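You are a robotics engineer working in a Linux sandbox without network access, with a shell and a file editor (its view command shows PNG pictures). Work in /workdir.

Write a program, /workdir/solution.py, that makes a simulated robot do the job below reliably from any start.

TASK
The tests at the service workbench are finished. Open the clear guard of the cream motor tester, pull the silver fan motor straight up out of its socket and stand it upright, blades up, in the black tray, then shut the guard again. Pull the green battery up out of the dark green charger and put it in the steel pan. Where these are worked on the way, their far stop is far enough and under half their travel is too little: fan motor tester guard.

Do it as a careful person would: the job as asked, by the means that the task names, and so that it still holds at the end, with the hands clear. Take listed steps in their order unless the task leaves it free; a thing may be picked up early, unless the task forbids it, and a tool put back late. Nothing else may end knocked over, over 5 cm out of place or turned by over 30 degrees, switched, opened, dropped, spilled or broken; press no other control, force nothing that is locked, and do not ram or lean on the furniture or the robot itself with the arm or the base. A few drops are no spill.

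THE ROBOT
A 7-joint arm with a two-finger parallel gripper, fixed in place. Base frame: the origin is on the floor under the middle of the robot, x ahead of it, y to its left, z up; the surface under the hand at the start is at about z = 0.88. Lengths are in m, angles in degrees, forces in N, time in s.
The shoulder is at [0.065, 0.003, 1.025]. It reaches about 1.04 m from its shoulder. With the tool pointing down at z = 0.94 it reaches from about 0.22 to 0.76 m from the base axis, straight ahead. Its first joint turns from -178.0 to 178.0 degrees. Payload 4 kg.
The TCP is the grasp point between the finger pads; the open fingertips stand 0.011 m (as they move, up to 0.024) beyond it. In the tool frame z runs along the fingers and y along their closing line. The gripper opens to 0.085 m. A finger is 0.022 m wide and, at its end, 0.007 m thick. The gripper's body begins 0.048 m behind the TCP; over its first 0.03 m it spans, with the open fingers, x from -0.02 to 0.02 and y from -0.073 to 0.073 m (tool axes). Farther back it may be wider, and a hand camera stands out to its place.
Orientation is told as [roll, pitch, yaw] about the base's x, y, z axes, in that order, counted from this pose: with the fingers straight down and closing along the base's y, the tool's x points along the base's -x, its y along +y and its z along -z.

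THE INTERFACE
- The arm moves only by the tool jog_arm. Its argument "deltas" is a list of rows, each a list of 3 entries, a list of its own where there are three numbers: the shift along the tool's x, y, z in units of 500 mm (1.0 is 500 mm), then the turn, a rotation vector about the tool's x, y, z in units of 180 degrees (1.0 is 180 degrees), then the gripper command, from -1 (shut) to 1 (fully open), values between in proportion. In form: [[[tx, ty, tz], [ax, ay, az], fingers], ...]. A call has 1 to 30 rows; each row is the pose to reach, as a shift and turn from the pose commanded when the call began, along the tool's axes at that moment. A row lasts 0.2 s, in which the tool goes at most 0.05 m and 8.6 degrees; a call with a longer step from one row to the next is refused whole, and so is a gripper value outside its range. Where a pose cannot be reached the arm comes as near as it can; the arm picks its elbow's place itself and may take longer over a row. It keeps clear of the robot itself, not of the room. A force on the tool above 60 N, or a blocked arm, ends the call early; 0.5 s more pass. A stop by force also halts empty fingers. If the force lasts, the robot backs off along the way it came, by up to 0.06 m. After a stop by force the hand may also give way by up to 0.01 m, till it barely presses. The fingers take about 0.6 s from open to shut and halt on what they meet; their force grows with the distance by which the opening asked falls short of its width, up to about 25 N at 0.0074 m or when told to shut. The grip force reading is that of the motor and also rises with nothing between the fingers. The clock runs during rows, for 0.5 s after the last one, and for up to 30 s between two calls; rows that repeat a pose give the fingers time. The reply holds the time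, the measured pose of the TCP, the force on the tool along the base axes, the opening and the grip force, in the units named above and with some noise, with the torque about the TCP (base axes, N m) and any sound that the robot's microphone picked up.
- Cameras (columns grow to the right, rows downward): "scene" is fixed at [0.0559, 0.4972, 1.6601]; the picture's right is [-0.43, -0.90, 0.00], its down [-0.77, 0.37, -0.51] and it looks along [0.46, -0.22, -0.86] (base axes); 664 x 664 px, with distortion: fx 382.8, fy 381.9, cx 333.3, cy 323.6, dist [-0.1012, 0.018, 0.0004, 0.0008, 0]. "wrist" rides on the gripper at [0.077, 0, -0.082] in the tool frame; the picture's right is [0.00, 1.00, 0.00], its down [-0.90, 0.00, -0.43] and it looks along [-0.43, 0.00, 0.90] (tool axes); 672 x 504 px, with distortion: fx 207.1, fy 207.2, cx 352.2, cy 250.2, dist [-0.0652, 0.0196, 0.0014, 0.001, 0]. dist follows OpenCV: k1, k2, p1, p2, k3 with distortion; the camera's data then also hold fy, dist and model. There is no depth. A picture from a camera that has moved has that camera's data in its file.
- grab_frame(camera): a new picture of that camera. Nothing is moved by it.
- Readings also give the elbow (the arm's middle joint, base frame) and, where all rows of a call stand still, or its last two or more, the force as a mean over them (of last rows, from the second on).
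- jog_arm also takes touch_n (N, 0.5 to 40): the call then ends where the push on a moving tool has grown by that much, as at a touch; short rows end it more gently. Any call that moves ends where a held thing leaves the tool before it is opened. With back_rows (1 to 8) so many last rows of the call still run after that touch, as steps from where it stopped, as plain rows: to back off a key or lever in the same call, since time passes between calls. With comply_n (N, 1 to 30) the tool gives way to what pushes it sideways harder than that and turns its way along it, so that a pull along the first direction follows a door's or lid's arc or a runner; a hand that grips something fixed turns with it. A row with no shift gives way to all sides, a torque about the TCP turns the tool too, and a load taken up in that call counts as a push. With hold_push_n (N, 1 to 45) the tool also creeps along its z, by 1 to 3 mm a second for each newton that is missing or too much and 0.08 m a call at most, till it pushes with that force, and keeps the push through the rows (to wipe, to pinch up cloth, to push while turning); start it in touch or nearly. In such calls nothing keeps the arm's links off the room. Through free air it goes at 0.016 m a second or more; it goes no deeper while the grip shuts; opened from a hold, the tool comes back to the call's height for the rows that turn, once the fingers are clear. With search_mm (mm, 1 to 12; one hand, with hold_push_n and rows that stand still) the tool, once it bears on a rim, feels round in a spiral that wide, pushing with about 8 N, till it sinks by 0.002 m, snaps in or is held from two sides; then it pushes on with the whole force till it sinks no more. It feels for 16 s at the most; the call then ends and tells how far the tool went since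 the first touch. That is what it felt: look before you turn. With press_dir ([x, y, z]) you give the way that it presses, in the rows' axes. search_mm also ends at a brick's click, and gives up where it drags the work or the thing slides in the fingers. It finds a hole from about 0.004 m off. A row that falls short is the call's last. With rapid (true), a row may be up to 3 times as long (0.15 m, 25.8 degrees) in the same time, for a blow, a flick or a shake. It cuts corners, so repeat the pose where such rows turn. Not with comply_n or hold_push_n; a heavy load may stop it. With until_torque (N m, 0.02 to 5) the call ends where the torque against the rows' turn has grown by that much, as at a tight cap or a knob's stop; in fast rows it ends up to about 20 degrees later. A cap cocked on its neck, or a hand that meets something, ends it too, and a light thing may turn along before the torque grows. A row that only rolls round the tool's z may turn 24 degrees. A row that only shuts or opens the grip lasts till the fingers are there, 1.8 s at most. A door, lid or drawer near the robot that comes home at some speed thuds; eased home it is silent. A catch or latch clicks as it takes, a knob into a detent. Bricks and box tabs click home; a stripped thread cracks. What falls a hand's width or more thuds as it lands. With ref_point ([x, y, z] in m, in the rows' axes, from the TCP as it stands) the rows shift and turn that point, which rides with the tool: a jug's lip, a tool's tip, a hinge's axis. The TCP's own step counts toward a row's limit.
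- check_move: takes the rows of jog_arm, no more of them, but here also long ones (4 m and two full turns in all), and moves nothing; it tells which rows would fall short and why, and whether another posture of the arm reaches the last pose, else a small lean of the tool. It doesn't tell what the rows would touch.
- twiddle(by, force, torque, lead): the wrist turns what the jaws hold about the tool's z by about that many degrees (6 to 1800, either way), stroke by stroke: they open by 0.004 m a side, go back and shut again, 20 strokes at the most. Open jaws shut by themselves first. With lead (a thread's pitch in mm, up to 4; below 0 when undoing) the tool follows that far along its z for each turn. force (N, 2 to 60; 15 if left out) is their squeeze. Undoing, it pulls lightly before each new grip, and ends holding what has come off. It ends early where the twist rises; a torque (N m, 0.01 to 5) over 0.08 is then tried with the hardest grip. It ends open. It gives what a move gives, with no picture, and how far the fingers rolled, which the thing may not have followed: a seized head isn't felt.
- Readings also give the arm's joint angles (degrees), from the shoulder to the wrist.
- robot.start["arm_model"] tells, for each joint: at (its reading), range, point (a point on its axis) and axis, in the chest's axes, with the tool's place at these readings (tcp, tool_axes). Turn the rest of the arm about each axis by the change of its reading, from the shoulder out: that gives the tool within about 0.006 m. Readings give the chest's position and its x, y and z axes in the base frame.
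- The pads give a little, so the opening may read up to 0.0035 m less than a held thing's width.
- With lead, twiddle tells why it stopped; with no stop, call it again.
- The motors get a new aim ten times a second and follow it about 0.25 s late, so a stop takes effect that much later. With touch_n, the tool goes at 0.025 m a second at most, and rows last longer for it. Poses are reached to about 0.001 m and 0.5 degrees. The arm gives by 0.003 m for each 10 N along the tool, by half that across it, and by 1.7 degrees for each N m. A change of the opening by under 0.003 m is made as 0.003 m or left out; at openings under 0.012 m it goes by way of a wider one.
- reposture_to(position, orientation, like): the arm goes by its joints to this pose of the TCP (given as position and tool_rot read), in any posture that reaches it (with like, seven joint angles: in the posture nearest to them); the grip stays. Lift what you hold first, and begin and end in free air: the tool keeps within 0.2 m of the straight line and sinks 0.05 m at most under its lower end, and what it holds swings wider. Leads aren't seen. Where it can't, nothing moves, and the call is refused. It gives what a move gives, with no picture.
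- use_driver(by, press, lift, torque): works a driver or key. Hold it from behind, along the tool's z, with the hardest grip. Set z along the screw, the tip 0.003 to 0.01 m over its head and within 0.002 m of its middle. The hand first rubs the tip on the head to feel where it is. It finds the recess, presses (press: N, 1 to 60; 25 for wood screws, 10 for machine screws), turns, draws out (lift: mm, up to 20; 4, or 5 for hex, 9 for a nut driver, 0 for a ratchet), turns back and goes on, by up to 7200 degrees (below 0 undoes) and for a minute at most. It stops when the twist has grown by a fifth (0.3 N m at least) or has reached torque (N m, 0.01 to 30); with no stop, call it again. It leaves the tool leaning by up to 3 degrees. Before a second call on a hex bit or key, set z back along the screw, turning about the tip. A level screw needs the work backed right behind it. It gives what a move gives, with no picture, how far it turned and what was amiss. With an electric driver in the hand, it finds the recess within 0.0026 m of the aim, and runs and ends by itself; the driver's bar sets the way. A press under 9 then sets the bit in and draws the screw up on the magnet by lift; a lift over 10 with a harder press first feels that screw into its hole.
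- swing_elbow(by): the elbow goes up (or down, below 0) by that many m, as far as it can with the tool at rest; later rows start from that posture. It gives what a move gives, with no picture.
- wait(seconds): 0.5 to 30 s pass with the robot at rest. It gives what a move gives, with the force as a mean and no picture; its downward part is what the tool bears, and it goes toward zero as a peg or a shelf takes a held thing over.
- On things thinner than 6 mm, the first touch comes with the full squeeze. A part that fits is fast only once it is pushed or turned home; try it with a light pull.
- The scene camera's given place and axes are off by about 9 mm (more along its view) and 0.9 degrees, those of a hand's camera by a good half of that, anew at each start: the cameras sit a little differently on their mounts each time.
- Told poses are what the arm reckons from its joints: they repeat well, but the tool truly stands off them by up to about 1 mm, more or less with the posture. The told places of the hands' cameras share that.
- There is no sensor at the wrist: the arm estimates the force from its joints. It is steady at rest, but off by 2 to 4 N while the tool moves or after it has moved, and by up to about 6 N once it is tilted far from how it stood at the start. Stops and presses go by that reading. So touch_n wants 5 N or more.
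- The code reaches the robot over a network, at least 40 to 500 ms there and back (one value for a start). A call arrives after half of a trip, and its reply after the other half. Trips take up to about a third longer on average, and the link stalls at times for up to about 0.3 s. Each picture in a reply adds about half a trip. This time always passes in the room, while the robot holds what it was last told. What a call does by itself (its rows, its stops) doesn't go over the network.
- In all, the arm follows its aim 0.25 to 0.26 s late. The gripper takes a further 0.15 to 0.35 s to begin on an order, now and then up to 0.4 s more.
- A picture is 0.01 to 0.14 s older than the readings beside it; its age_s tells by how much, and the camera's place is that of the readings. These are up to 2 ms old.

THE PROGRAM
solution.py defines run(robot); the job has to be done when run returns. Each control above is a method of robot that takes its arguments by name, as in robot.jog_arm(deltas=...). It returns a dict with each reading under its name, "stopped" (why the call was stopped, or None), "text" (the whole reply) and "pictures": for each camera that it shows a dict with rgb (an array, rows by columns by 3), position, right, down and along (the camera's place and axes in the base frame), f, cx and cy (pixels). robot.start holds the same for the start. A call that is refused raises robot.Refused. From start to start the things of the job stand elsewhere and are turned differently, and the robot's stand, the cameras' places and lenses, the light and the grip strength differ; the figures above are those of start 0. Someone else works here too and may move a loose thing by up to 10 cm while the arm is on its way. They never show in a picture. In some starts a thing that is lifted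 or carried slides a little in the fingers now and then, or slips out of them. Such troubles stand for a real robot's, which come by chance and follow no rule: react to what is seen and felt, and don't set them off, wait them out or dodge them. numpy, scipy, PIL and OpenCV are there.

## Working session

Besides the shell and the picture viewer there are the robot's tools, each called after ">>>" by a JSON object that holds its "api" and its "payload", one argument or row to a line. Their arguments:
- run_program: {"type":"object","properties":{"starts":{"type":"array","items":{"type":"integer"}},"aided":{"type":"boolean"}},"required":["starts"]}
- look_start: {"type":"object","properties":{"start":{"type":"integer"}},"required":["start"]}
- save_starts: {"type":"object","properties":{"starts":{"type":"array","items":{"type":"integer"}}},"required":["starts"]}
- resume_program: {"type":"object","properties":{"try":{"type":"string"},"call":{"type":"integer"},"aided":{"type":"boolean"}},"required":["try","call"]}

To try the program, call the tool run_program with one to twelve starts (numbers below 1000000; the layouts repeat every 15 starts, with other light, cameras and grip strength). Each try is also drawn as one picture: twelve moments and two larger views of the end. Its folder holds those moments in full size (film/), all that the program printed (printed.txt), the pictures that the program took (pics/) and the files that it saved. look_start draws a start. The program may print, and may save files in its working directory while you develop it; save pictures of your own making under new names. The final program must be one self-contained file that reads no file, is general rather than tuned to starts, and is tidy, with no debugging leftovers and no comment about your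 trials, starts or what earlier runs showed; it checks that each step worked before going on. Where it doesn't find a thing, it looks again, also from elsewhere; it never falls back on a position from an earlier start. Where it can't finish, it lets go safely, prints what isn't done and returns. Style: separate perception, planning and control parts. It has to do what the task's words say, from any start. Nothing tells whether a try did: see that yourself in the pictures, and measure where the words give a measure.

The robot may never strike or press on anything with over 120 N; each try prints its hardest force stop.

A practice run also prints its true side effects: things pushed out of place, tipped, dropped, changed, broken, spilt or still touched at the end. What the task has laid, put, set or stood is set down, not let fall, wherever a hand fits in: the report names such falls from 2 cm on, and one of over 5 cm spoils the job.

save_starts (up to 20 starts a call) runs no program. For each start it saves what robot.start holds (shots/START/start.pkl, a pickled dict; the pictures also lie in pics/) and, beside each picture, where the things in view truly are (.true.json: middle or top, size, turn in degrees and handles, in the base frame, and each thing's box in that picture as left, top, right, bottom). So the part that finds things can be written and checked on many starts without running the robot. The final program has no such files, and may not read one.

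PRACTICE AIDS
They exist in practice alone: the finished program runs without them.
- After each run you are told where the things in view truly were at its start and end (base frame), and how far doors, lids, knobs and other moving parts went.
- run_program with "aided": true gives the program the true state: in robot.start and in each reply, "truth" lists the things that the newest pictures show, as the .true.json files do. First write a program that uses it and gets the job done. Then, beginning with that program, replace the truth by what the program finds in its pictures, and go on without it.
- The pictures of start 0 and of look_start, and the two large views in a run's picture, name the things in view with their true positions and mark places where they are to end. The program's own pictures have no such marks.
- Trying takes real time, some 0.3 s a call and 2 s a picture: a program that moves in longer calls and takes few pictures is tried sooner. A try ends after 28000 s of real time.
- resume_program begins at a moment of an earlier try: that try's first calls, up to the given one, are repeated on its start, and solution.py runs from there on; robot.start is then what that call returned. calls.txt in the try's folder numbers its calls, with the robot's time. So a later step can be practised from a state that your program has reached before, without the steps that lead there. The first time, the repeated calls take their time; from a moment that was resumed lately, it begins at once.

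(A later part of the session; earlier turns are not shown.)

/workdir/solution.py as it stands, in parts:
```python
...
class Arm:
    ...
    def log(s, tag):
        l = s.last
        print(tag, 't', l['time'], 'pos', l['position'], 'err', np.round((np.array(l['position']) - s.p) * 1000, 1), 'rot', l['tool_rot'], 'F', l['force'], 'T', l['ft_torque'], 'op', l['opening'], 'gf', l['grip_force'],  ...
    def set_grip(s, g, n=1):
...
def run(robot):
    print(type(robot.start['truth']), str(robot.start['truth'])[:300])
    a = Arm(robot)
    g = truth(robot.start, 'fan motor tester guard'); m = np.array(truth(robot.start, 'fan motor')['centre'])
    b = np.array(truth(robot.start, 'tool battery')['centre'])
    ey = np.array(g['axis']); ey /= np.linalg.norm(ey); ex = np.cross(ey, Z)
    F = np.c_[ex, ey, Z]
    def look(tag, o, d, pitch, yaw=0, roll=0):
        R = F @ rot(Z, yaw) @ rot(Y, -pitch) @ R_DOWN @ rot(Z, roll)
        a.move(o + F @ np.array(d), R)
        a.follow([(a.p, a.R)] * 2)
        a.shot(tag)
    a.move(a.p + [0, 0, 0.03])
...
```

```bash
cd /workdir; cat > dev/base.py <<'E'
import pickle, time
import numpy as np
from scipy.spatial.transform import Rotation as Rot

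R_DOWN = np.diag([-1.0, 1.0, -1.0])
def rot_from_reading(rpy): return Rot.from_euler('xyz', rpy, degrees=True).as_matrix() @ R_DOWN
def reading_from_rot(R): return Rot.from_matrix(R @ R_DOWN).as_euler('xyz', degrees=True)
def rot(axis, deg):
    a = np.asarray(axis, float)
    return Rot.from_rotvec(a / np.linalg.norm(a) * np.radians(deg)).as_matrix()
X, Y, Z = np.eye(3)

class Kin:
    def __init__(s, start):
        m = start['arm_model']; c = np.array(start['chest position']); A = np.array(start['chest axes']).T
        s.at = np.array(m['at']); s.lo, s.hi = np.array(m['range']).T
        s.pt = np.array(m['point']) @ A.T + c; s.ax = np.array(m['axis']) @ A.T
        s.ax /= np.linalg.norm(s.ax, axis=1)[:, None]
        s.tcp = A @ m['tcp'] + c; s.R0 = Rot.from_matrix(A @ np.array(m['tool_axes']).T).as_matrix()
    def fk(s, q):
        Rs = Rot.from_rotvec(s.ax * np.radians(q - s.at)[:, None]).as_matrix()
        R = np.eye(3); t = np.zeros(3); P = np.zeros((7, 3)); A = np.zeros((7, 3))
        for i in range(7):
            P[i] = R @ s.pt[i] + t; A[i] = R @ s.ax[i]
            t = t + R @ (s.pt[i] - Rs[i] @ s.pt[i]); R = R @ Rs[i]
        p = R @ s.tcp + t
        return p, R @ s.R0, P, np.vstack([np.cross(A, p - P).T, A.T * 0.3])
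    def ik(s, p, R, q, up=0.0, n=60):
        q = np.array(q, float)
        for k in range(n):
            pp, RR, P, J = s.fk(q)
            e = np.r_[p - pp, 0.3 * Rot.from_matrix(R @ RR.T).as_rotvec()]
            if np.linalg.norm(e) < 1e-4 and (up == 0 or k > n - 10): break
            Ji = J.T @ np.linalg.inv(J @ J.T + 1e-4 * np.eye(6))
            d = Ji @ (e * min(1, 0.1 / max(np.linalg.norm(e), 1e-9)))
            if up and k < n - 10:
                g = np.zeros(7); g[2] = -up * np.radians(q[2]); g[6] = -np.sign(q[6]) * np.radians(max(0, abs(q[6]) - 150))
                d += (np.eye(7) - Ji @ J) @ g
            q = np.clip(q + np.degrees(d), s.lo + 1, s.hi - 1)
        return q, np.linalg.norm(e)
    def best(s, p, R):
        az = np.degrees(np.arctan2(p[1], p[0] - s.pt[0][0])); out = []
        for q7 in (-130, 0, 130):
            q, e = s.ik(p, R, [az, 25, 0, 80, 0, 70, q7], up=0.2)
            out.append((e * 1e4 + abs(q[2]) + max(0, abs(q[6]) - 150), e, q))
        return min(out, key=lambda o: o[0])[1:]

class Arm:
    def __init__(s, robot):
        s.robot = robot; s.last = robot.start; s.sync(); s.grip = 1.0; s.n = 0; s.kin = Kin(robot.start)
    def sync(s):
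        s.p = np.array(s.last['position'], float); s.R = rot_from_reading(s.last['tool_rot'])
    def follow(s, poses, strict=True, **kw):
        for i in range(0, len(poses), 30):
            ch = poses[i:i + 30]
            rows = [[list(map(float, s.R.T @ (p - s.p) / 0.5)), list(map(float, Rot.from_matrix(s.R.T @ R).as_rotvec() / np.pi)), float(s.grip)] for p, R in ch]
            s.last = s.robot.jog_arm(deltas=rows, **kw)
            if s.last['stopped']:
                print('STOPPED', s.last['stopped'], '|', s.last['text'].replace('\n', '; ')); s.sync(); return False
            s.p, s.R = ch[-1]
            if strict and np.linalg.norm(s.p - s.last['position']) > 0.015:
                print('SHORT', s.last['text'].replace('\n', '; '), {k: v for k, v in s.last.items() if k not in ('text', 'truth')}); s.sync(); return False
        return True
    def move(s, p, R=None, step=0.04, turn=7.5, **kw):
        p = np.asarray(p, float); R = s.R if R is None else R
        v = Rot.from_matrix(s.R.T @ R).as_rotvec()
        n = int(max(1, np.ceil(np.linalg.norm(p - s.p) / step), np.ceil(np.degrees(np.linalg.norm(v)) / turn)))
        ok = s.follow([(s.p + (p - s.p) * k / n, s.R @ Rot.from_rotvec(v * k / n).as_matrix()) for k in range(1, n + 1)], **kw)
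        s.log('move')
        return ok
    def repose(s, p, R):
        e, q = s.kin.best(p, R)
        print('ik', e, q.round(1))
        s.last = s.robot.reposture_to(position=list(map(float, p)), orientation=list(map(float, reading_from_rot(R))), like=list(map(float, q)))
        s.p, s.R = np.array(p), R
        s.log('repose')
    def log(s, tag):
        l = s.last
        print(tag, 't', l['time'], 'pos', l['position'], 'err', [round(float(v), 1) for v in (np.array(l['position']) - s.p) * 1000], 'rot', l['tool_rot'], 'F', l['force'], 'T', l['ft_torque'], 'op', l['opening'], 'gf', l['grip_force'], 'q', l['joint angles'], *[x for x in l['text'].split('\n') if 'sound' in x or 'hear' in x])
    def set_grip(s, g, n=1):
        s.grip = g; s.follow([(s.p, s.R)] * n); s.log('grip')
    def shot(s, tag, cam='wrist'):
        r = s.robot.grab_frame(camera=cam)
        pickle.dump(r, open(f'{s.n:02d}_{tag}.pkl', 'wb')); s.n += 1
        return r
def truth(r, name):
    return [x for x in r['truth'] if x['name'] == name][0]
E
cat > dev/e1.py <<'E'
def run(robot):
    a = Arm(robot)
    g = truth(robot.start, 'fan motor tester guard'); m = np.array(truth(robot.start, 'fan motor')['centre'])
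    b = np.array(truth(robot.start, 'tool battery')['centre'])
    ey = np.array(g['axis']); ey /= np.linalg.norm(ey); ex = np.cross(ey, Z)
    F = np.c_[ex, ey, Z]
    def look(tag, o, d, pitch, yaw=0, roll=0, rep=False):
        R = F @ rot(Z, yaw) @ rot(Y, -pitch) @ R_DOWN @ rot(Z, roll)
        if rep: a.repose(o + F @ np.array(d), R)
        elif not a.move(o + F @ np.array(d), R): raise SystemExit
        a.follow([(a.p, a.R)] * 2)
        a.shot(tag)
    a.move(a.p + [0, 0, 0.06])
    r = robot.check_move(deltas=[[[0, 0.2, 0], [0, 0, 0], 1], [[0, 0.7, 0], [0, 0, 0], 1]]); print(r)
    r = robot.check_move(deltas=[[[0, -0.2, 0], [0, 0, 0], 1]]); print(r)
    look('t0', m, [-0.10, 0, 0.2], 0, rep=True)
    print(a.last['text'])
    look('t1', m, [0.0, 0, 0.13], 0)
    look('t2', m, [-0.10, 0, 0.11], 0)
    look('t3', m, [-0.18, 0, 0.08], 30)
    a.shot('s', 'scene')
    look('t4', m, [-0.16, 0, 0.12], 30)
    look('t5', m, [-0.12, -0.16, 0.12], 0, 45)
    look('t6', m, [-0.0, -0.17, 0.1], 0, 90)
    look('t7', m, [-0.0, -0.15, 0.03], 25, 90)
    a.shot('s', 'scene')
    look('t8', m, [-0.0, -0.2, 0.14], 0, 45)
    look('b0', b, [-0.05, 0, 0.16], 0, 45)
    look('b1', b, [0.0, 0, 0.08], 0, 90)
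    look('b2', b, [-0.0, 0, 0.08], 0, 180)
    a.shot('s', 'scene')
E
cat dev/base.py dev/e1.py > solution.py
cat > dev/show.py <<'E'
import pickle,sys,numpy as np,cv2,glob
run=sys.argv[1]; n=int(sys.argv[2]); sc=float(sys.argv[3]); ims=[]
for t in sys.argv[4:]:
    f=sorted(glob.glob(f'{run}/{t}*.pkl'))[0]
    im=list(pickle.load(open(f,'rb'))['pictures'].values())[0]['rgb'][...,::-1].copy()
    im=cv2.resize(im,None,fx=sc,fy=sc,interpolation=cv2.INTER_CUBIC)
    cv2.putText(im,t,(10,30),0,1,(0,0,255),2); ims.append(im)
H=max(i.shape[0] for i in ims);W=max(i.shape[1] for i in ims)
ims=[cv2.copyMakeBorder(i,0,H-i.shape[0],0,W-i.shape[1],0) for i in ims]
while len(ims)%n: ims.append(ims[0]*0)
cv2.imwrite('dev/v.png',np.vstack([np.hstack(ims[i:i+n]) for i in range(0,len(ims),n)]))
E
```

```text
(no output)
```

>>> {"api": "run_program", "payload": {
  "starts": [14],
  "aided": true
}}

```text
start 14: the program ran to its end; ended at 35 s after 23 calls; force stops 0; side effects: none; picture: runs/003_start14/film.png
truly, at the start (base frame, m): fan motor tester guard middle [0.52, 0.36, 1.0], turned to -0.0 degrees (shut 0.0, open 95.0); fan motor middle [0.525, 0.36, 0.959], turned -90.0 degrees; tray top [0.237, 0.187, 0.884], turned -164.0 degrees; tool battery middle [0.65, 0.005, 0.94], turned -90.0 degrees; red pan top [0.4, -0.134, 0.884], turned -116.0 degrees; drip pan middle [0.4, -0.134, 0.907], turned -116.0 degrees; battery charger power switch middle [0.605, -0.145, 0.921], turned to -7.0 degrees (shut -7.0, open 7.0); deli tray middle [0.237, 0.187, 0.9], turned -164.0 degrees; fan motor tester power switch middle [0.355, 0.26, 0.936], turned to -7.0 degrees (shut -7.0, open 7.0); fan motor tester test key middle [0.355, 0.32, 0.934],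 slid to -0.0 (shut 0.0, open 0.003); temperature logger middle [0.265, -0.367, 0.891], turned -87.0 degrees; fan motor blades middle [0.525, 0.36, 0.996], turned to 0.0 degrees (shut 0.0, open 360.0)
truly, at the end (base frame, m): fan motor tester guard middle [0.52, 0.36, 1.0], turned to -0.0 degrees (shut 0.0, open 95.0); fan motor middle [0.525, 0.36, 0.959], turned -90.0 degrees; tray top [0.237, 0.187, 0.884], turned -164.0 degrees; tool battery middle [0.65, 0.005, 0.94], turned -90.0 degrees; red pan top [0.4, -0.134, 0.884], turned -116.0 degrees; fan motor blades middle [0.525, 0.36, 0.996], turned to 0.0 degrees (shut 0.0, open 360.0); fan motor tester power switch middle [0.355, 0.26, 0.936], turned to -7.0 degrees (shut -7.0, open 7.0); fan motor tester test key middle [0.355, 0.32, 0.934], slid to -0.0 (shut 0.0, open 0.003); deli tray middle [0.237, 0.187, 0.9], turned -164.0 degrees; drip pan middle [0.4, -0.134, 0.907], turned -116.0 degrees; motor capacitor middle [0.665, 0.546, 0.92], turned -88.0 degrees; filter drier middle [0.763, 0.5, 0.904], turned -86.0 degrees
truly, parts that move: fan motor tester guard turns from 0 (shut) to 95 (open) degrees: -0 at the start, -0 to -0 on the way, -0 at the end; battery charger power switch turns from -7 (shut) to 7 (open) degrees: -7 at the start, -7 to -7 on the way, -7 at the end; fan motor tester power switch turns from -7 (shut) to 7 (open) degrees: -7 at the start, -7 to -7 on the way, -7 at the end; fan motor tester test key slides from 0 (shut) to 3 (open) mm: -0 at the start, -0 to -0 on the way, -0 at the end; fan motor blades turns from 0 (shut) to 360 (open) degrees: 0 at the start, 0 to 0 on the way, 0 at the end; flaring tool screw turns from 0 (shut) to 720 (open) degrees: 0 at the start,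 0 to 0 on the way, 0 at the end
turn about the tool's z of: [330.0, -40.0]
chest position: [-0.0003, -0.0001, 1.0248]
chest axes: [[1.0, 0.0, 0.0], [0.0, 1.0, 0.0], [0.0, 0.0, 1.0]]
move t 20.3 pos [0.5255, 0.3605, 1.0889] err [0.5, 0.5, -0.1] rot [0.1, 0.1, 0.0] F [-0.3, -1.7, -0.3] T [0.3, -0.13, -0.1] op 0.0852 gf 0.1 q [37.0, 41.9, -1.8, 37.1, 1.1, 101.1, 141.8]
move t 23.0 pos [0.4249, 0.3595, 1.0697] err [-0.1, -0.5, 0.7] rot [0.1, -0.1, 0.0] F [0.8, -2.6, -2.1] T [0.33, -0.01, 0.05] op 0.0852 gf 0.1 q [43.4, 28.1, -2.0, 65.1, 1.0, 86.7, 134.8]
move t 25.7 pos [0.3446, 0.36, 1.0395] err [-0.4, 0.0, 0.5] rot [0.1, -30.0, -0.2] F [0.6, -1.1, 0.2] T [0.24, 0.06, -0.03] op 0.0852 gf 0.0 q [75.2, 12.9, 6.5, 101.0, 31.3, 58.7, 96.0]
move t 28.2 pos [0.3647, 0.3594, 1.0797] err [-0.3, -0.6, 0.7] rot [0.0, -29.8, -0.2] F [0.0, -2.8, -1.2] T [0.29, -0.24, 0.08] op 0.0852 gf 0.2 q [72.2, 12.0, 6.4, 94.3, 28.8, 64.0, 103.1]
move t 32.5 pos [0.405, 0.2001, 1.0789] err [0.0, 0.1, -0.1] rot [0.1, -0.4, 45.1] F [-1.2, -2.1, -2.3] T [0.19, -0.27, 0.14] op 0.0852 gf 0.1 q [-13.8, 22.2, -63.4, 85.6, 19.7, 84.1, 175.3]
SHORT time: 35.4; position: [0.4792, 0.1933, 1.0655]; tool_rot: [-0.1, -0.1, 72.7]; force: [-1.2, -2.0, -1.4]; ft_torque: [0.23, 0.03, -0.04]; opening: 0.0852; grip_force: 0.0; joint angles: [-9.8, 62.5, -114.0, 75.7, 66.3, 117.5, 175.0]; elbow: [0.4229, -0.077, 1.224]; out of reach, approached as far as the arm can: row 5 (row 5: joint 6, 7 at its end (1 is at the shoulder); short by 0.012 m and 4.0 degrees); joints allow a turn about the tool's z of: [360.0, 0.0]; chest position: [-0.0003, -0.0001, 1.0248]; chest axes: [[1.0, 0.0, 0.0], [0.0, 1.0, 0.0], [0.0, 0.0, 1.0]] {'stopped': None, 'time': 35.4, 'position': [0.4792, 0.1933, 1.0655], 'tool_rot': [-0.1, -0.1, 72.7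], 'force': [-1.2, -2.0, -1.4], 'ft_torque': [0.23, 0.03, -0.04], 'opening': 0.0852, 'grip_force': 0.0, 'joint angles': [-9.8, 62.5, -114.0, 75.7, 66.3, 117.5, 175.0], 'elbow': [0.4229, -0.077, 1.224], 'out of reach, approached as far as the arm can': 'row 5 (row 5: joint 6, 7 at its end (1 is at the shoulder); short by 0.012 m and 4.0 degrees)', "joints allow a turn about the tool's z of": [360.0, 0.0], 'chest position': [-0.0003, -0.0001, 1.0248], 'chest axes': [[1.0, 0.0, 0.0], [0.0, 1.0, 0.0], [0.0, 0.0, 1.0]], 'pictures': {}}
move t 35.4 pos [0.4792, 0.1933, 1.0655] err [0.0, 0.0, 0.0] rot [-0.1, -0.1, 72.7] F [-1.2, -2.0, -1.4] T [0.23, 0.03, -0.04] op 0.0852 gf 0.0 q [-9.8, 62.5, -114.0, 75.7, 66.3, 117.5, 175.0]
```

```bash
cd /workdir; head -c 2600 runs/003_start14/printed.txt; python3 dev/show.py runs/003_start14 2 1.4 00 01 02 03 05 06
```

```text
move t 1.0 pos [0.3727, -0.0279, 1.1898] err [-0.2, 0.0, 0.2] rot [0.0, -0.1, 0.0] F [-0.1, -2.7, -2.1] T [0.23, 0.11, 0.06] op 0.0852 gf 0.1 q [-2.6, 0.4, 2.8, 79.8, 0.0, 99.7, -174.6]
{'stopped': None, 'text': 'would fall short: row 1, 2 (row 1: joint 7 at its end (1 is at the shoulder); short by 0.092 m and 0.0 degrees; another posture of the arm reaches the last pose)', 'would fall short': 'row 1, 2 (row 1: joint 7 at its end (1 is at the shoulder); short by 0.092 m and 0.0 degrees; another posture of the arm reaches the last pose)', 'truth': [{'name': 'fan motor tester guard', 'centre': [0.52, 0.36, 1.0], 'handles': [[0.389, 0.36, 0.992]], 'moves': 'turns', 'axis': [0.0, 1.0, 0.0], 'pivot': [0.631, 0.36, 0.98], 'now': -0.0, 'shut_open': [0.0, 95.0]}, {'name': 'fan motor', 'centre': [0.525, 0.36, 0.959], 'size': [0.074, 0.074, 0.058], 'yaw': -90.0, 'tilt': 0, 'foot_top_z': [0.93, 0.988]}, {'name': 'tray', 'top':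 [0.237, 0.187, 0.884], 'size': [0.154, 0.108], 'yaw': -164.0}, {'name': 'tool battery', 'centre': [0.65, 0.005, 0.94], 'size': [0.048, 0.076, 0.05], 'yaw': -90.0, 'tilt': 0, 'foot_top_z': [0.915, 0.965]}, {'name': 'red pan', 'top': [0.4, -0.134, 0.884], 'size': [0.234, 0.154], 'yaw': -116.0}, {'name': 'drip pan', 'centre': [0.4, -0.134, 0.907], 'size': [0.24, 0.16, 0.055], 'yaw': -116.0, 'tilt': 0, 'foot_top_z': [0.88, 0.935]}, {'name': 'battery charger power switch', 'centre': [0.605, -0.145, 0.921], 'moves': 'turns', 'axis': [0.0, 1.0, 0.0], 'pivot': [0.605, -0.145, 0.919], 'now': -7.0, 'shut_open': [-7.0, 7.0]}, {'name': 'fan motor tester power switch', 'centre': [0.355, 0.26, 0.936], 'moves': 'turns', 'axis': [0.0, 1.0, 0.0], 'pivot': [0.355, 0.26, 0.934], 'now': -7.0, 'shut_open': [-7.0, 7.0]}, {'name': 'deli tray', 'centre': [0.237, 0.187, 0.9], 'size': [0.16, 0.114, 0.041], 'yaw': -164.0, 'tilt': 0, 'foot_top_z': [0.88, 0.921]}, {'name': 'fan motor tester test key', 'centre': [0.355, 0.32, 0.934], 'handles': [[0.355, 0.32, 0.937]], 'moves': 'slides', 'axis': [0.0, 0.0, -1.0], 'now': -0.0, 'shut_open': [0.0, 0.003]}], 'pictures': {}}
{'stopped': None, 'text': 'every row is in reach', 'every row is in reach': '', 'truth': [{'name': 'fan motor tester guard', 'centre': [0.52, 0.36, 1.0], 'handles': [[0.389, 0.36, 0.992]], 'moves': 'turns', 'axis': [0.0, 1.0, 0.0], 'pivot': [0.631, 0.36, 0.98], 'now': -0.0, 'shut_open': [0.0, 95.0]}, {'name': 'fan motor', 'centre': [0.525, 0.36, 0.959], 'size': [0.074, 0.074, 0.058], 'yaw': -90.0, 'tilt': 0, 'foot_top_z': [0.93, 0.988]}, {'name': 'tray', 'top': [0.237, 0.187, 0.884], 'size': [0.154, 0.108],
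```

View /workdir/dev/v.png

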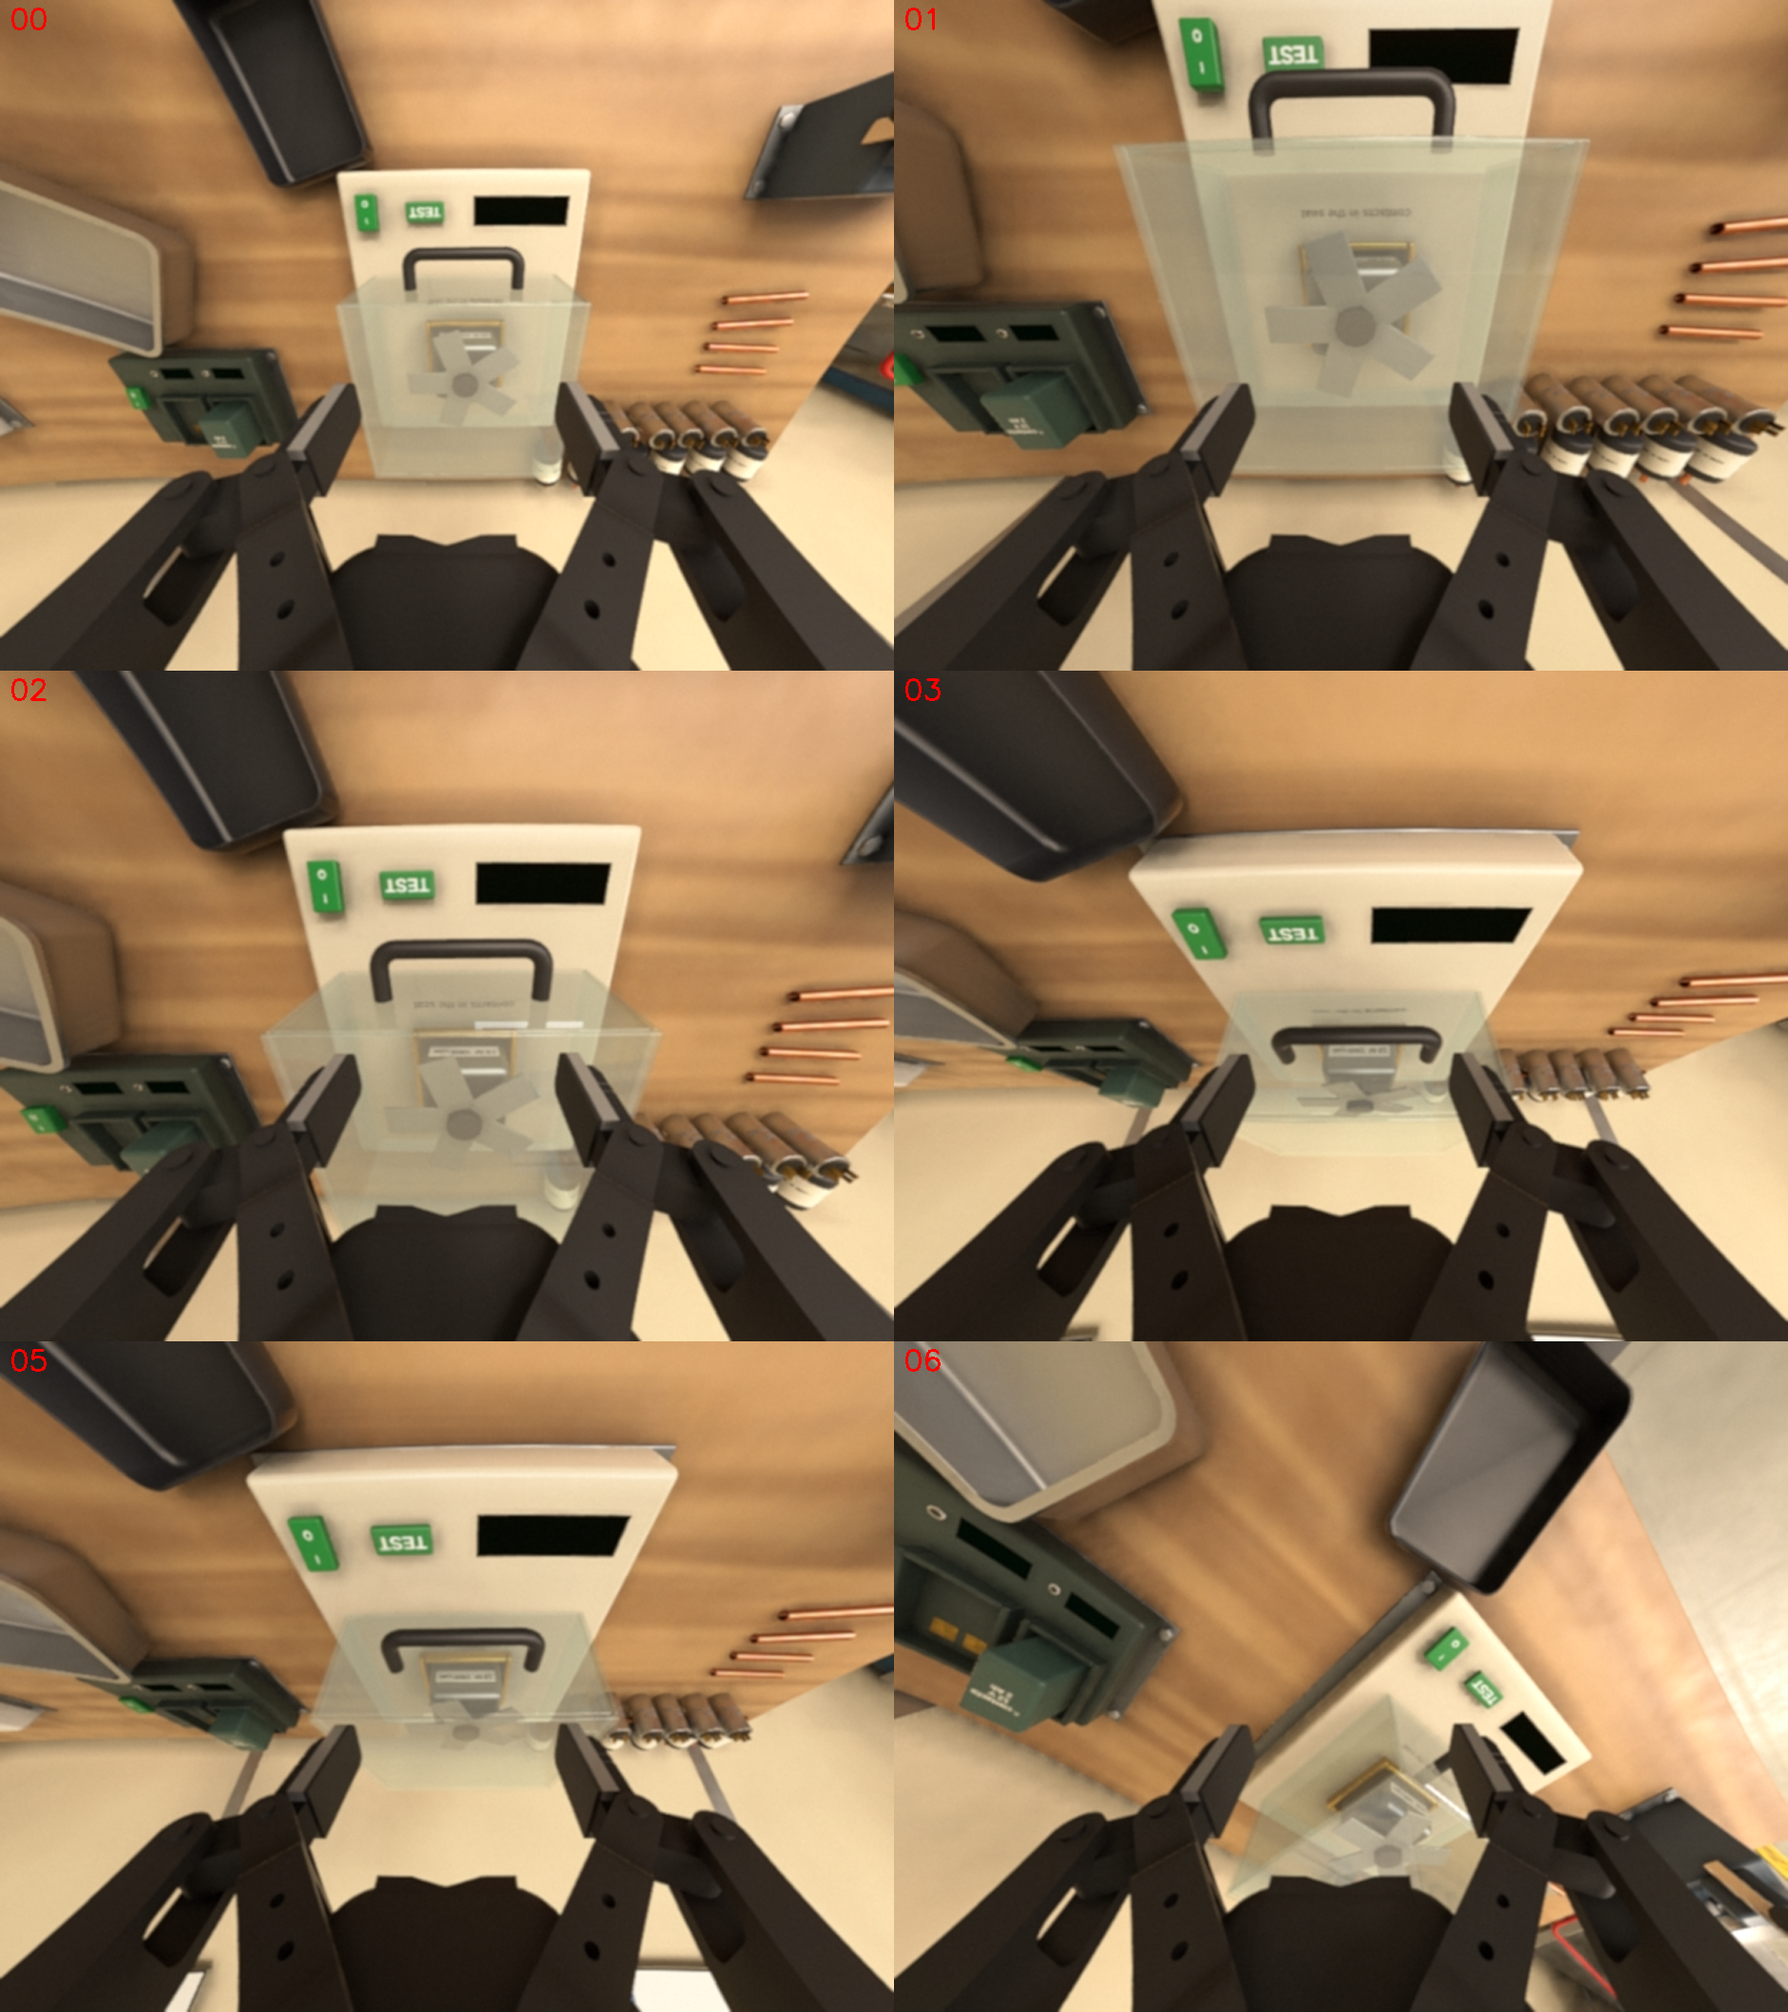

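```bash
cd /workdir; python3 - <<'E'
import pickle,numpy as np,cv2
def proj(c,P):
    R=np.array([c['right'],c['down'],c['along']]);q=R@(np.array(P)-c['position']);x,y=q[:2]/q[2];r=x*x+y*y;k=1+c['dist'][0]*r+c['dist'][1]*r*r
    return c['cx']+c['f']*x*k,c['cy']+c['fy']*y*k
a=[]
for f in ['shots/1/start.pkl','shots/6/start.pkl','shots/8/start.pkl','shots/12/start.pkl','shots/4/start.pkl']:
    d=pickle.load(open(f,'rb'));c=d['pictures']['scene'];u=proj(c,np.array(d['position'])+[0,0,0.1])
    a.append(cv2.resize(cv2.getRectSubPix(np.ascontiguousarray(c['rgb'][...,::-1]),(170,170),u),(510,510),interpolation=cv2.INTER_CUBIC))
d=pickle.load(open('runs/003_start14/04_s.pkl','rb'));c=d['pictures']['scene'];print([k for k in d]);u=proj(c,[0.3,0.36,1.1])
a.append(cv2.resize(cv2.getRectSubPix(np.ascontiguousarray(c['rgb'][...,::-1]),(300,300),u),(510,510),interpolation=cv2.INTER_CUBIC))
im=np.vstack([np.hstack(a[:3]),np.hstack(a[3:])])
cv2.imwrite('dev/v.png',(255*(im/255.)**0.6).astype('uint8'))
E
grep -E "ik|repose" runs/003_start14/printed.txt | cut -c1-300
```

```text
['stopped', 'text', 'taken', 'truth', 'pictures']
ik 8.820491486332879e-13 [ 44.4  29.7  -0.   45.9   0.  104.4 135.6]
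repose t 17.6 pos [0.425, 0.3594, 1.1593] err [-0.0, -0.6, 0.3] rot [0.0, 0.0, 0.0] F [-0.6, -2.2, -2.5] T [0.15, -0.19, -0.1] op 0.0852 gf 0.1 q [43.7, 29.6, -1.6, 46.0, 0.8, 104.3, 135.1]
```

View /workdir/dev/v.png

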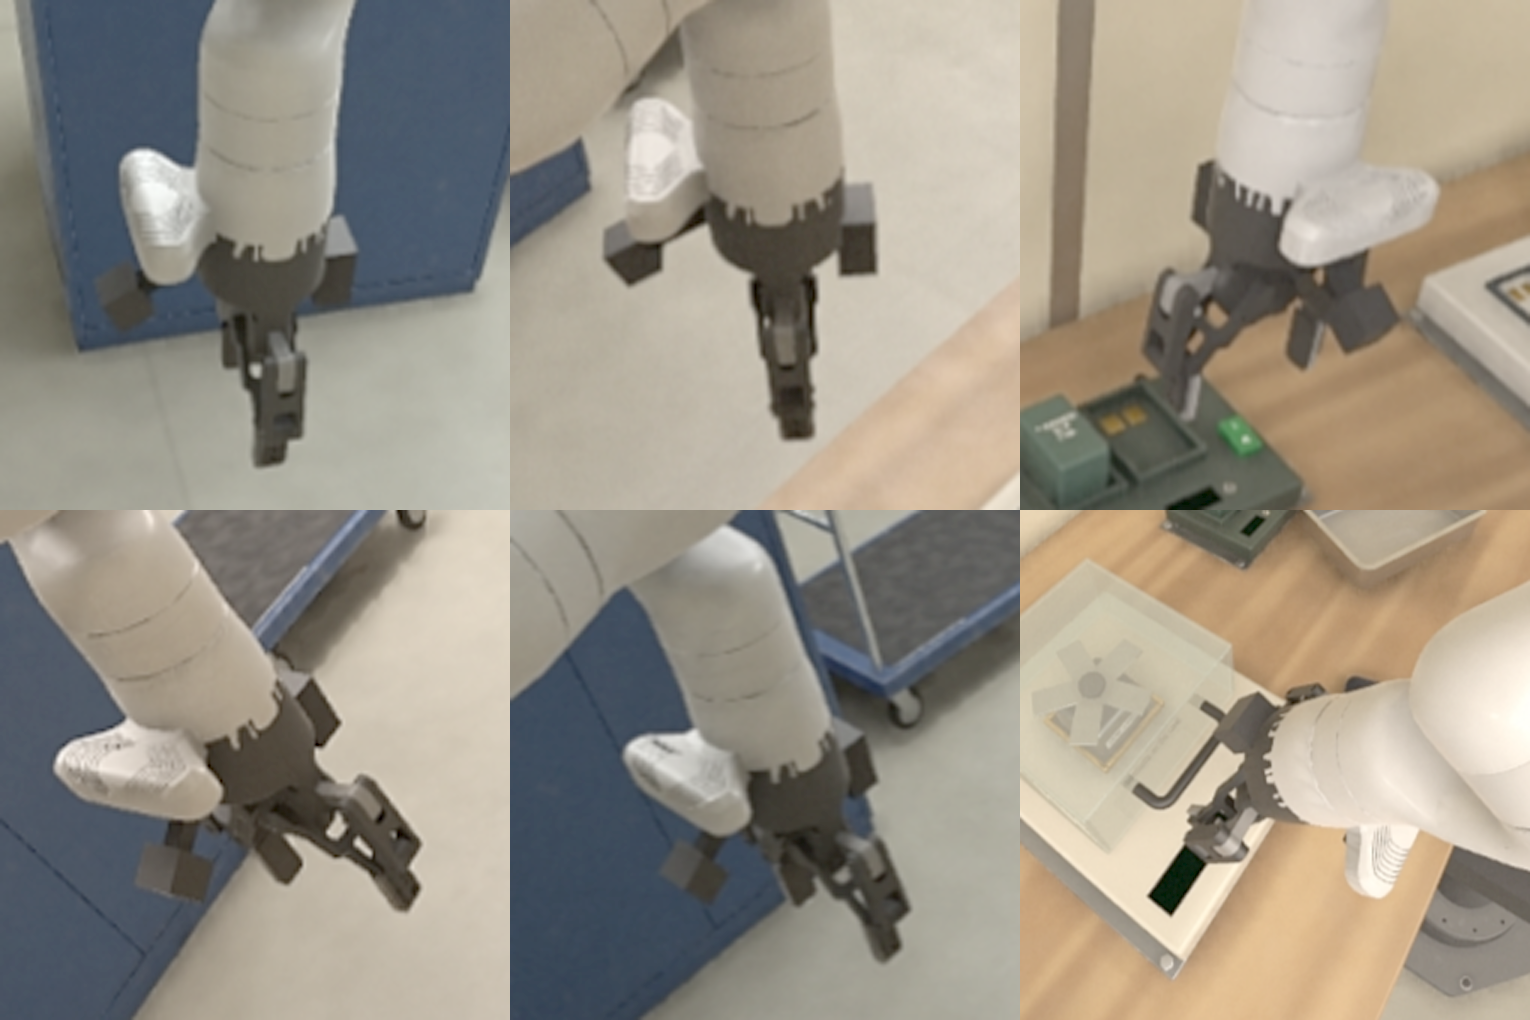

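```bash
cd /workdir; cat > dev/cam.py <<'E'
import pickle,glob,numpy as np,cv2
from scipy.spatial.transform import Rotation as Rot
class Cam:
    def __init__(s,c,corr=None):
        s.rgb=c['rgb'];s.R=Rot.from_matrix(np.array([c['right'],c['down'],c['along']]).T).as_matrix();s.p=np.array(c['position'],float)
        s.f=np.array([c['f'],c['fy']]);s.c=np.array([c['cx'],c['cy']]);s.d=np.array(c['dist'])
        if corr is not None:
            s.p=s.p+s.R@corr[:3]; s.R=s.R@Rot.from_rotvec(corr[3:]).as_matrix()
    def proj(s,P):
        q=(np.asarray(P)-s.p)@s.R;z=np.maximum(q[...,2],1e-3);x=q[...,0]/z;y=q[...,1]/z;r=x*x+y*y;k1,k2,p1,p2,k3=s.d
        k=1+r*(k1+r*(k2+r*k3))
        return np.stack([x*k+2*p1*x*y+p2*(r+2*x*x),y*k+p1*(r+2*y*y)+2*p2*x*y],-1)*s.f+s.c
    def ray(s,uv):
        K=np.array([[s.f[0],0,s.c[0]],[0,s.f[1],s.c[1]],[0,0,1]])
        n=cv2.undistortPointsIter(np.asarray(uv,float).reshape(-1,1,2),K,s.d,None,None,(3,50,1e-9)).reshape(-1,2)
        d=np.c_[n,np.ones(len(n))]@s.R.T;return d/np.linalg.norm(d,axis=1)[:,None]
    def onz(s,uv,z):
        d=s.ray(uv);return s.p+d*((z-s.p[2])/d[:,2])[:,None]
def load(run,t):
    return list(pickle.load(open(sorted(glob.glob(f'{run}/{t}*.pkl'))[0],'rb'))['pictures'].values())[0]
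def rect(cam,o,u,v,ur,vr,res=0.0004,grid=0.02,gamma=1):
    us=np.arange(ur[0],ur[1],res);vs=np.arange(vr[1],vr[0],-res)
    P=np.array(o)+us[None,:,None]*np.array(u)+vs[:,None,None]*np.array(v)
    m=cam.proj(P).astype(np.float32)
    im=cv2.remap(cam.rgb[...,::-1].copy(),m[...,0],m[...,1],cv2.INTER_CUBIC)
    im=(255*(im/255.)**gamma).astype('uint8')
    ov=im.copy()
    for g in np.arange(np.ceil(ur[0]/grid)*grid,ur[1],grid):
        x=int(round((g-ur[0])/res));cv2.line(ov,(x,0),(x,len(vs)),(255,0,0),1);cv2.putText(im,f'{g*1000:.0f}',(x-10,12),0,.4,(0,0,255),1)
    for g in np.arange(np.ceil(vr[0]/grid)*grid,vr[1],grid):
        y=int(round((vr[1]-g)/res));cv2.line(ov,(0,y),(len(us),y),(255,0,0),1);cv2.putText(im,f'{g*1000:.0f}',(0,y+4),0,.4,(0,0,255),1)
    return cv2.addWeighted(im,.8,ov,.2,0)
E
python3 - <<'E'
import sys;sys.path.insert(0,'dev')
from cam import *
r='runs/003_start14'
a=[rect(Cam(load(r,t)),[0.525,0.36,z],[1,0,0],[0,1,0],(-.23,.15),(-.15,.15),res=0.00045) for t,z in (('00',.93),('01',.992),('02',.93),('02',.992))]
cv2.imwrite('dev/v.png',np.vstack([np.hstack(a[:2]),np.hstack(a[2:])]))
E
```

```text
(no output)
```

View /workdir/dev/v.png

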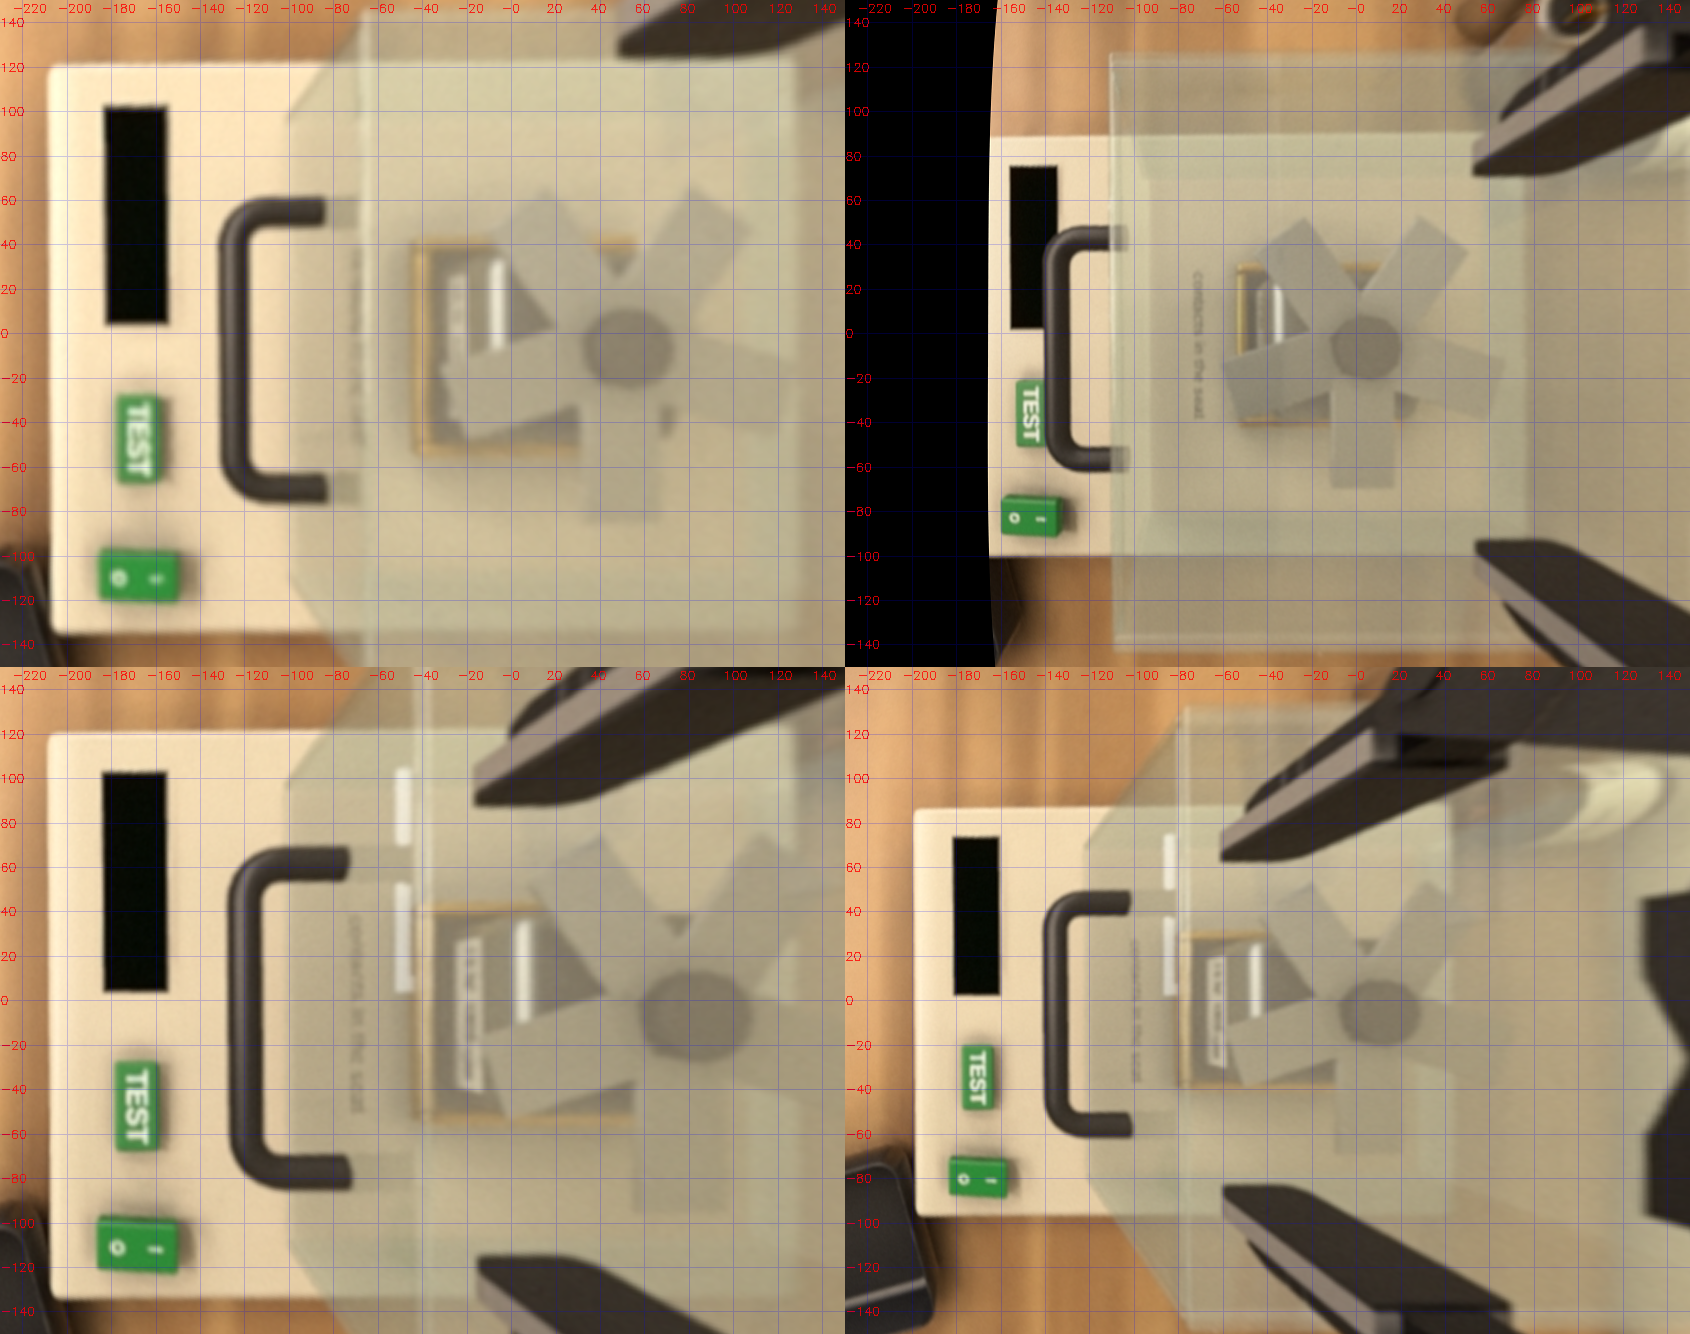

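```bash
cd /workdir; cat > dev/e2.py <<'E'
def run(robot):
    a = Arm(robot)
    g = truth(robot.start, 'fan motor tester guard'); m = np.array(truth(robot.start, 'fan motor')['centre'])
    ey = np.array(g['axis']); ey /= np.linalg.norm(ey); ex = np.cross(ey, Z)
    F = np.c_[ex, ey, Z]
    o = np.array([m[0], m[1], 0])
    W = lambda *p: o + F @ np.array(p)
    piv = W(0.106, 0, 0.98)
    def handle(th): return piv + F @ rot(Y, th) @ np.array([-0.242, 0, 0.012])
    def Rh(phi, psi):
        return F @ rot(Y, -phi) @ rot(X, psi) @ rot(Z, -90) @ R_DOWN
    R = Rh(45, 25); print(R.round(2))
    a.move(a.p + [0, 0, 0.03])
    back = 0.004
    a.repose(handle(0) - R[:, 2] * 0.10, R)
    a.set_grip(0.03 / 0.085 * 2 - 1)
    a.shot('pre')
    a.move(handle(0) - R[:, 2] * 0.03)
    if not a.move(handle(0) - R[:, 2] * back, touch_n=8): return
    a.shot('at')
    a.set_grip(-1)
    a.shot('grip'); a.shot('s', 'scene')
    for th in [1, 2, 4, 8, 15, 25, 35, 45, 55, 65, 75, 85, 90, 93, 95]:
        R = Rh(45 + 5 * th / 95, 25)
        print(th, end=' ')
        if not a.move(handle(th) - R[:, 2] * back, R, step=0.015): break
    a.shot('open'); a.shot('s', 'scene')
    a.set_grip(0.03 / 0.085 * 2 - 1)
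    a.move(a.p - R[:, 2] * 0.06)
    a.set_grip(1)
    print(truth(a.shot('s', 'scene'), 'fan motor tester guard'))
    robot.wait(seconds=5)
    print(truth(a.shot('s', 'scene'), 'fan motor tester guard'))
E
cat dev/base.py dev/e2.py > solution.py
```

```text
(no output)
```

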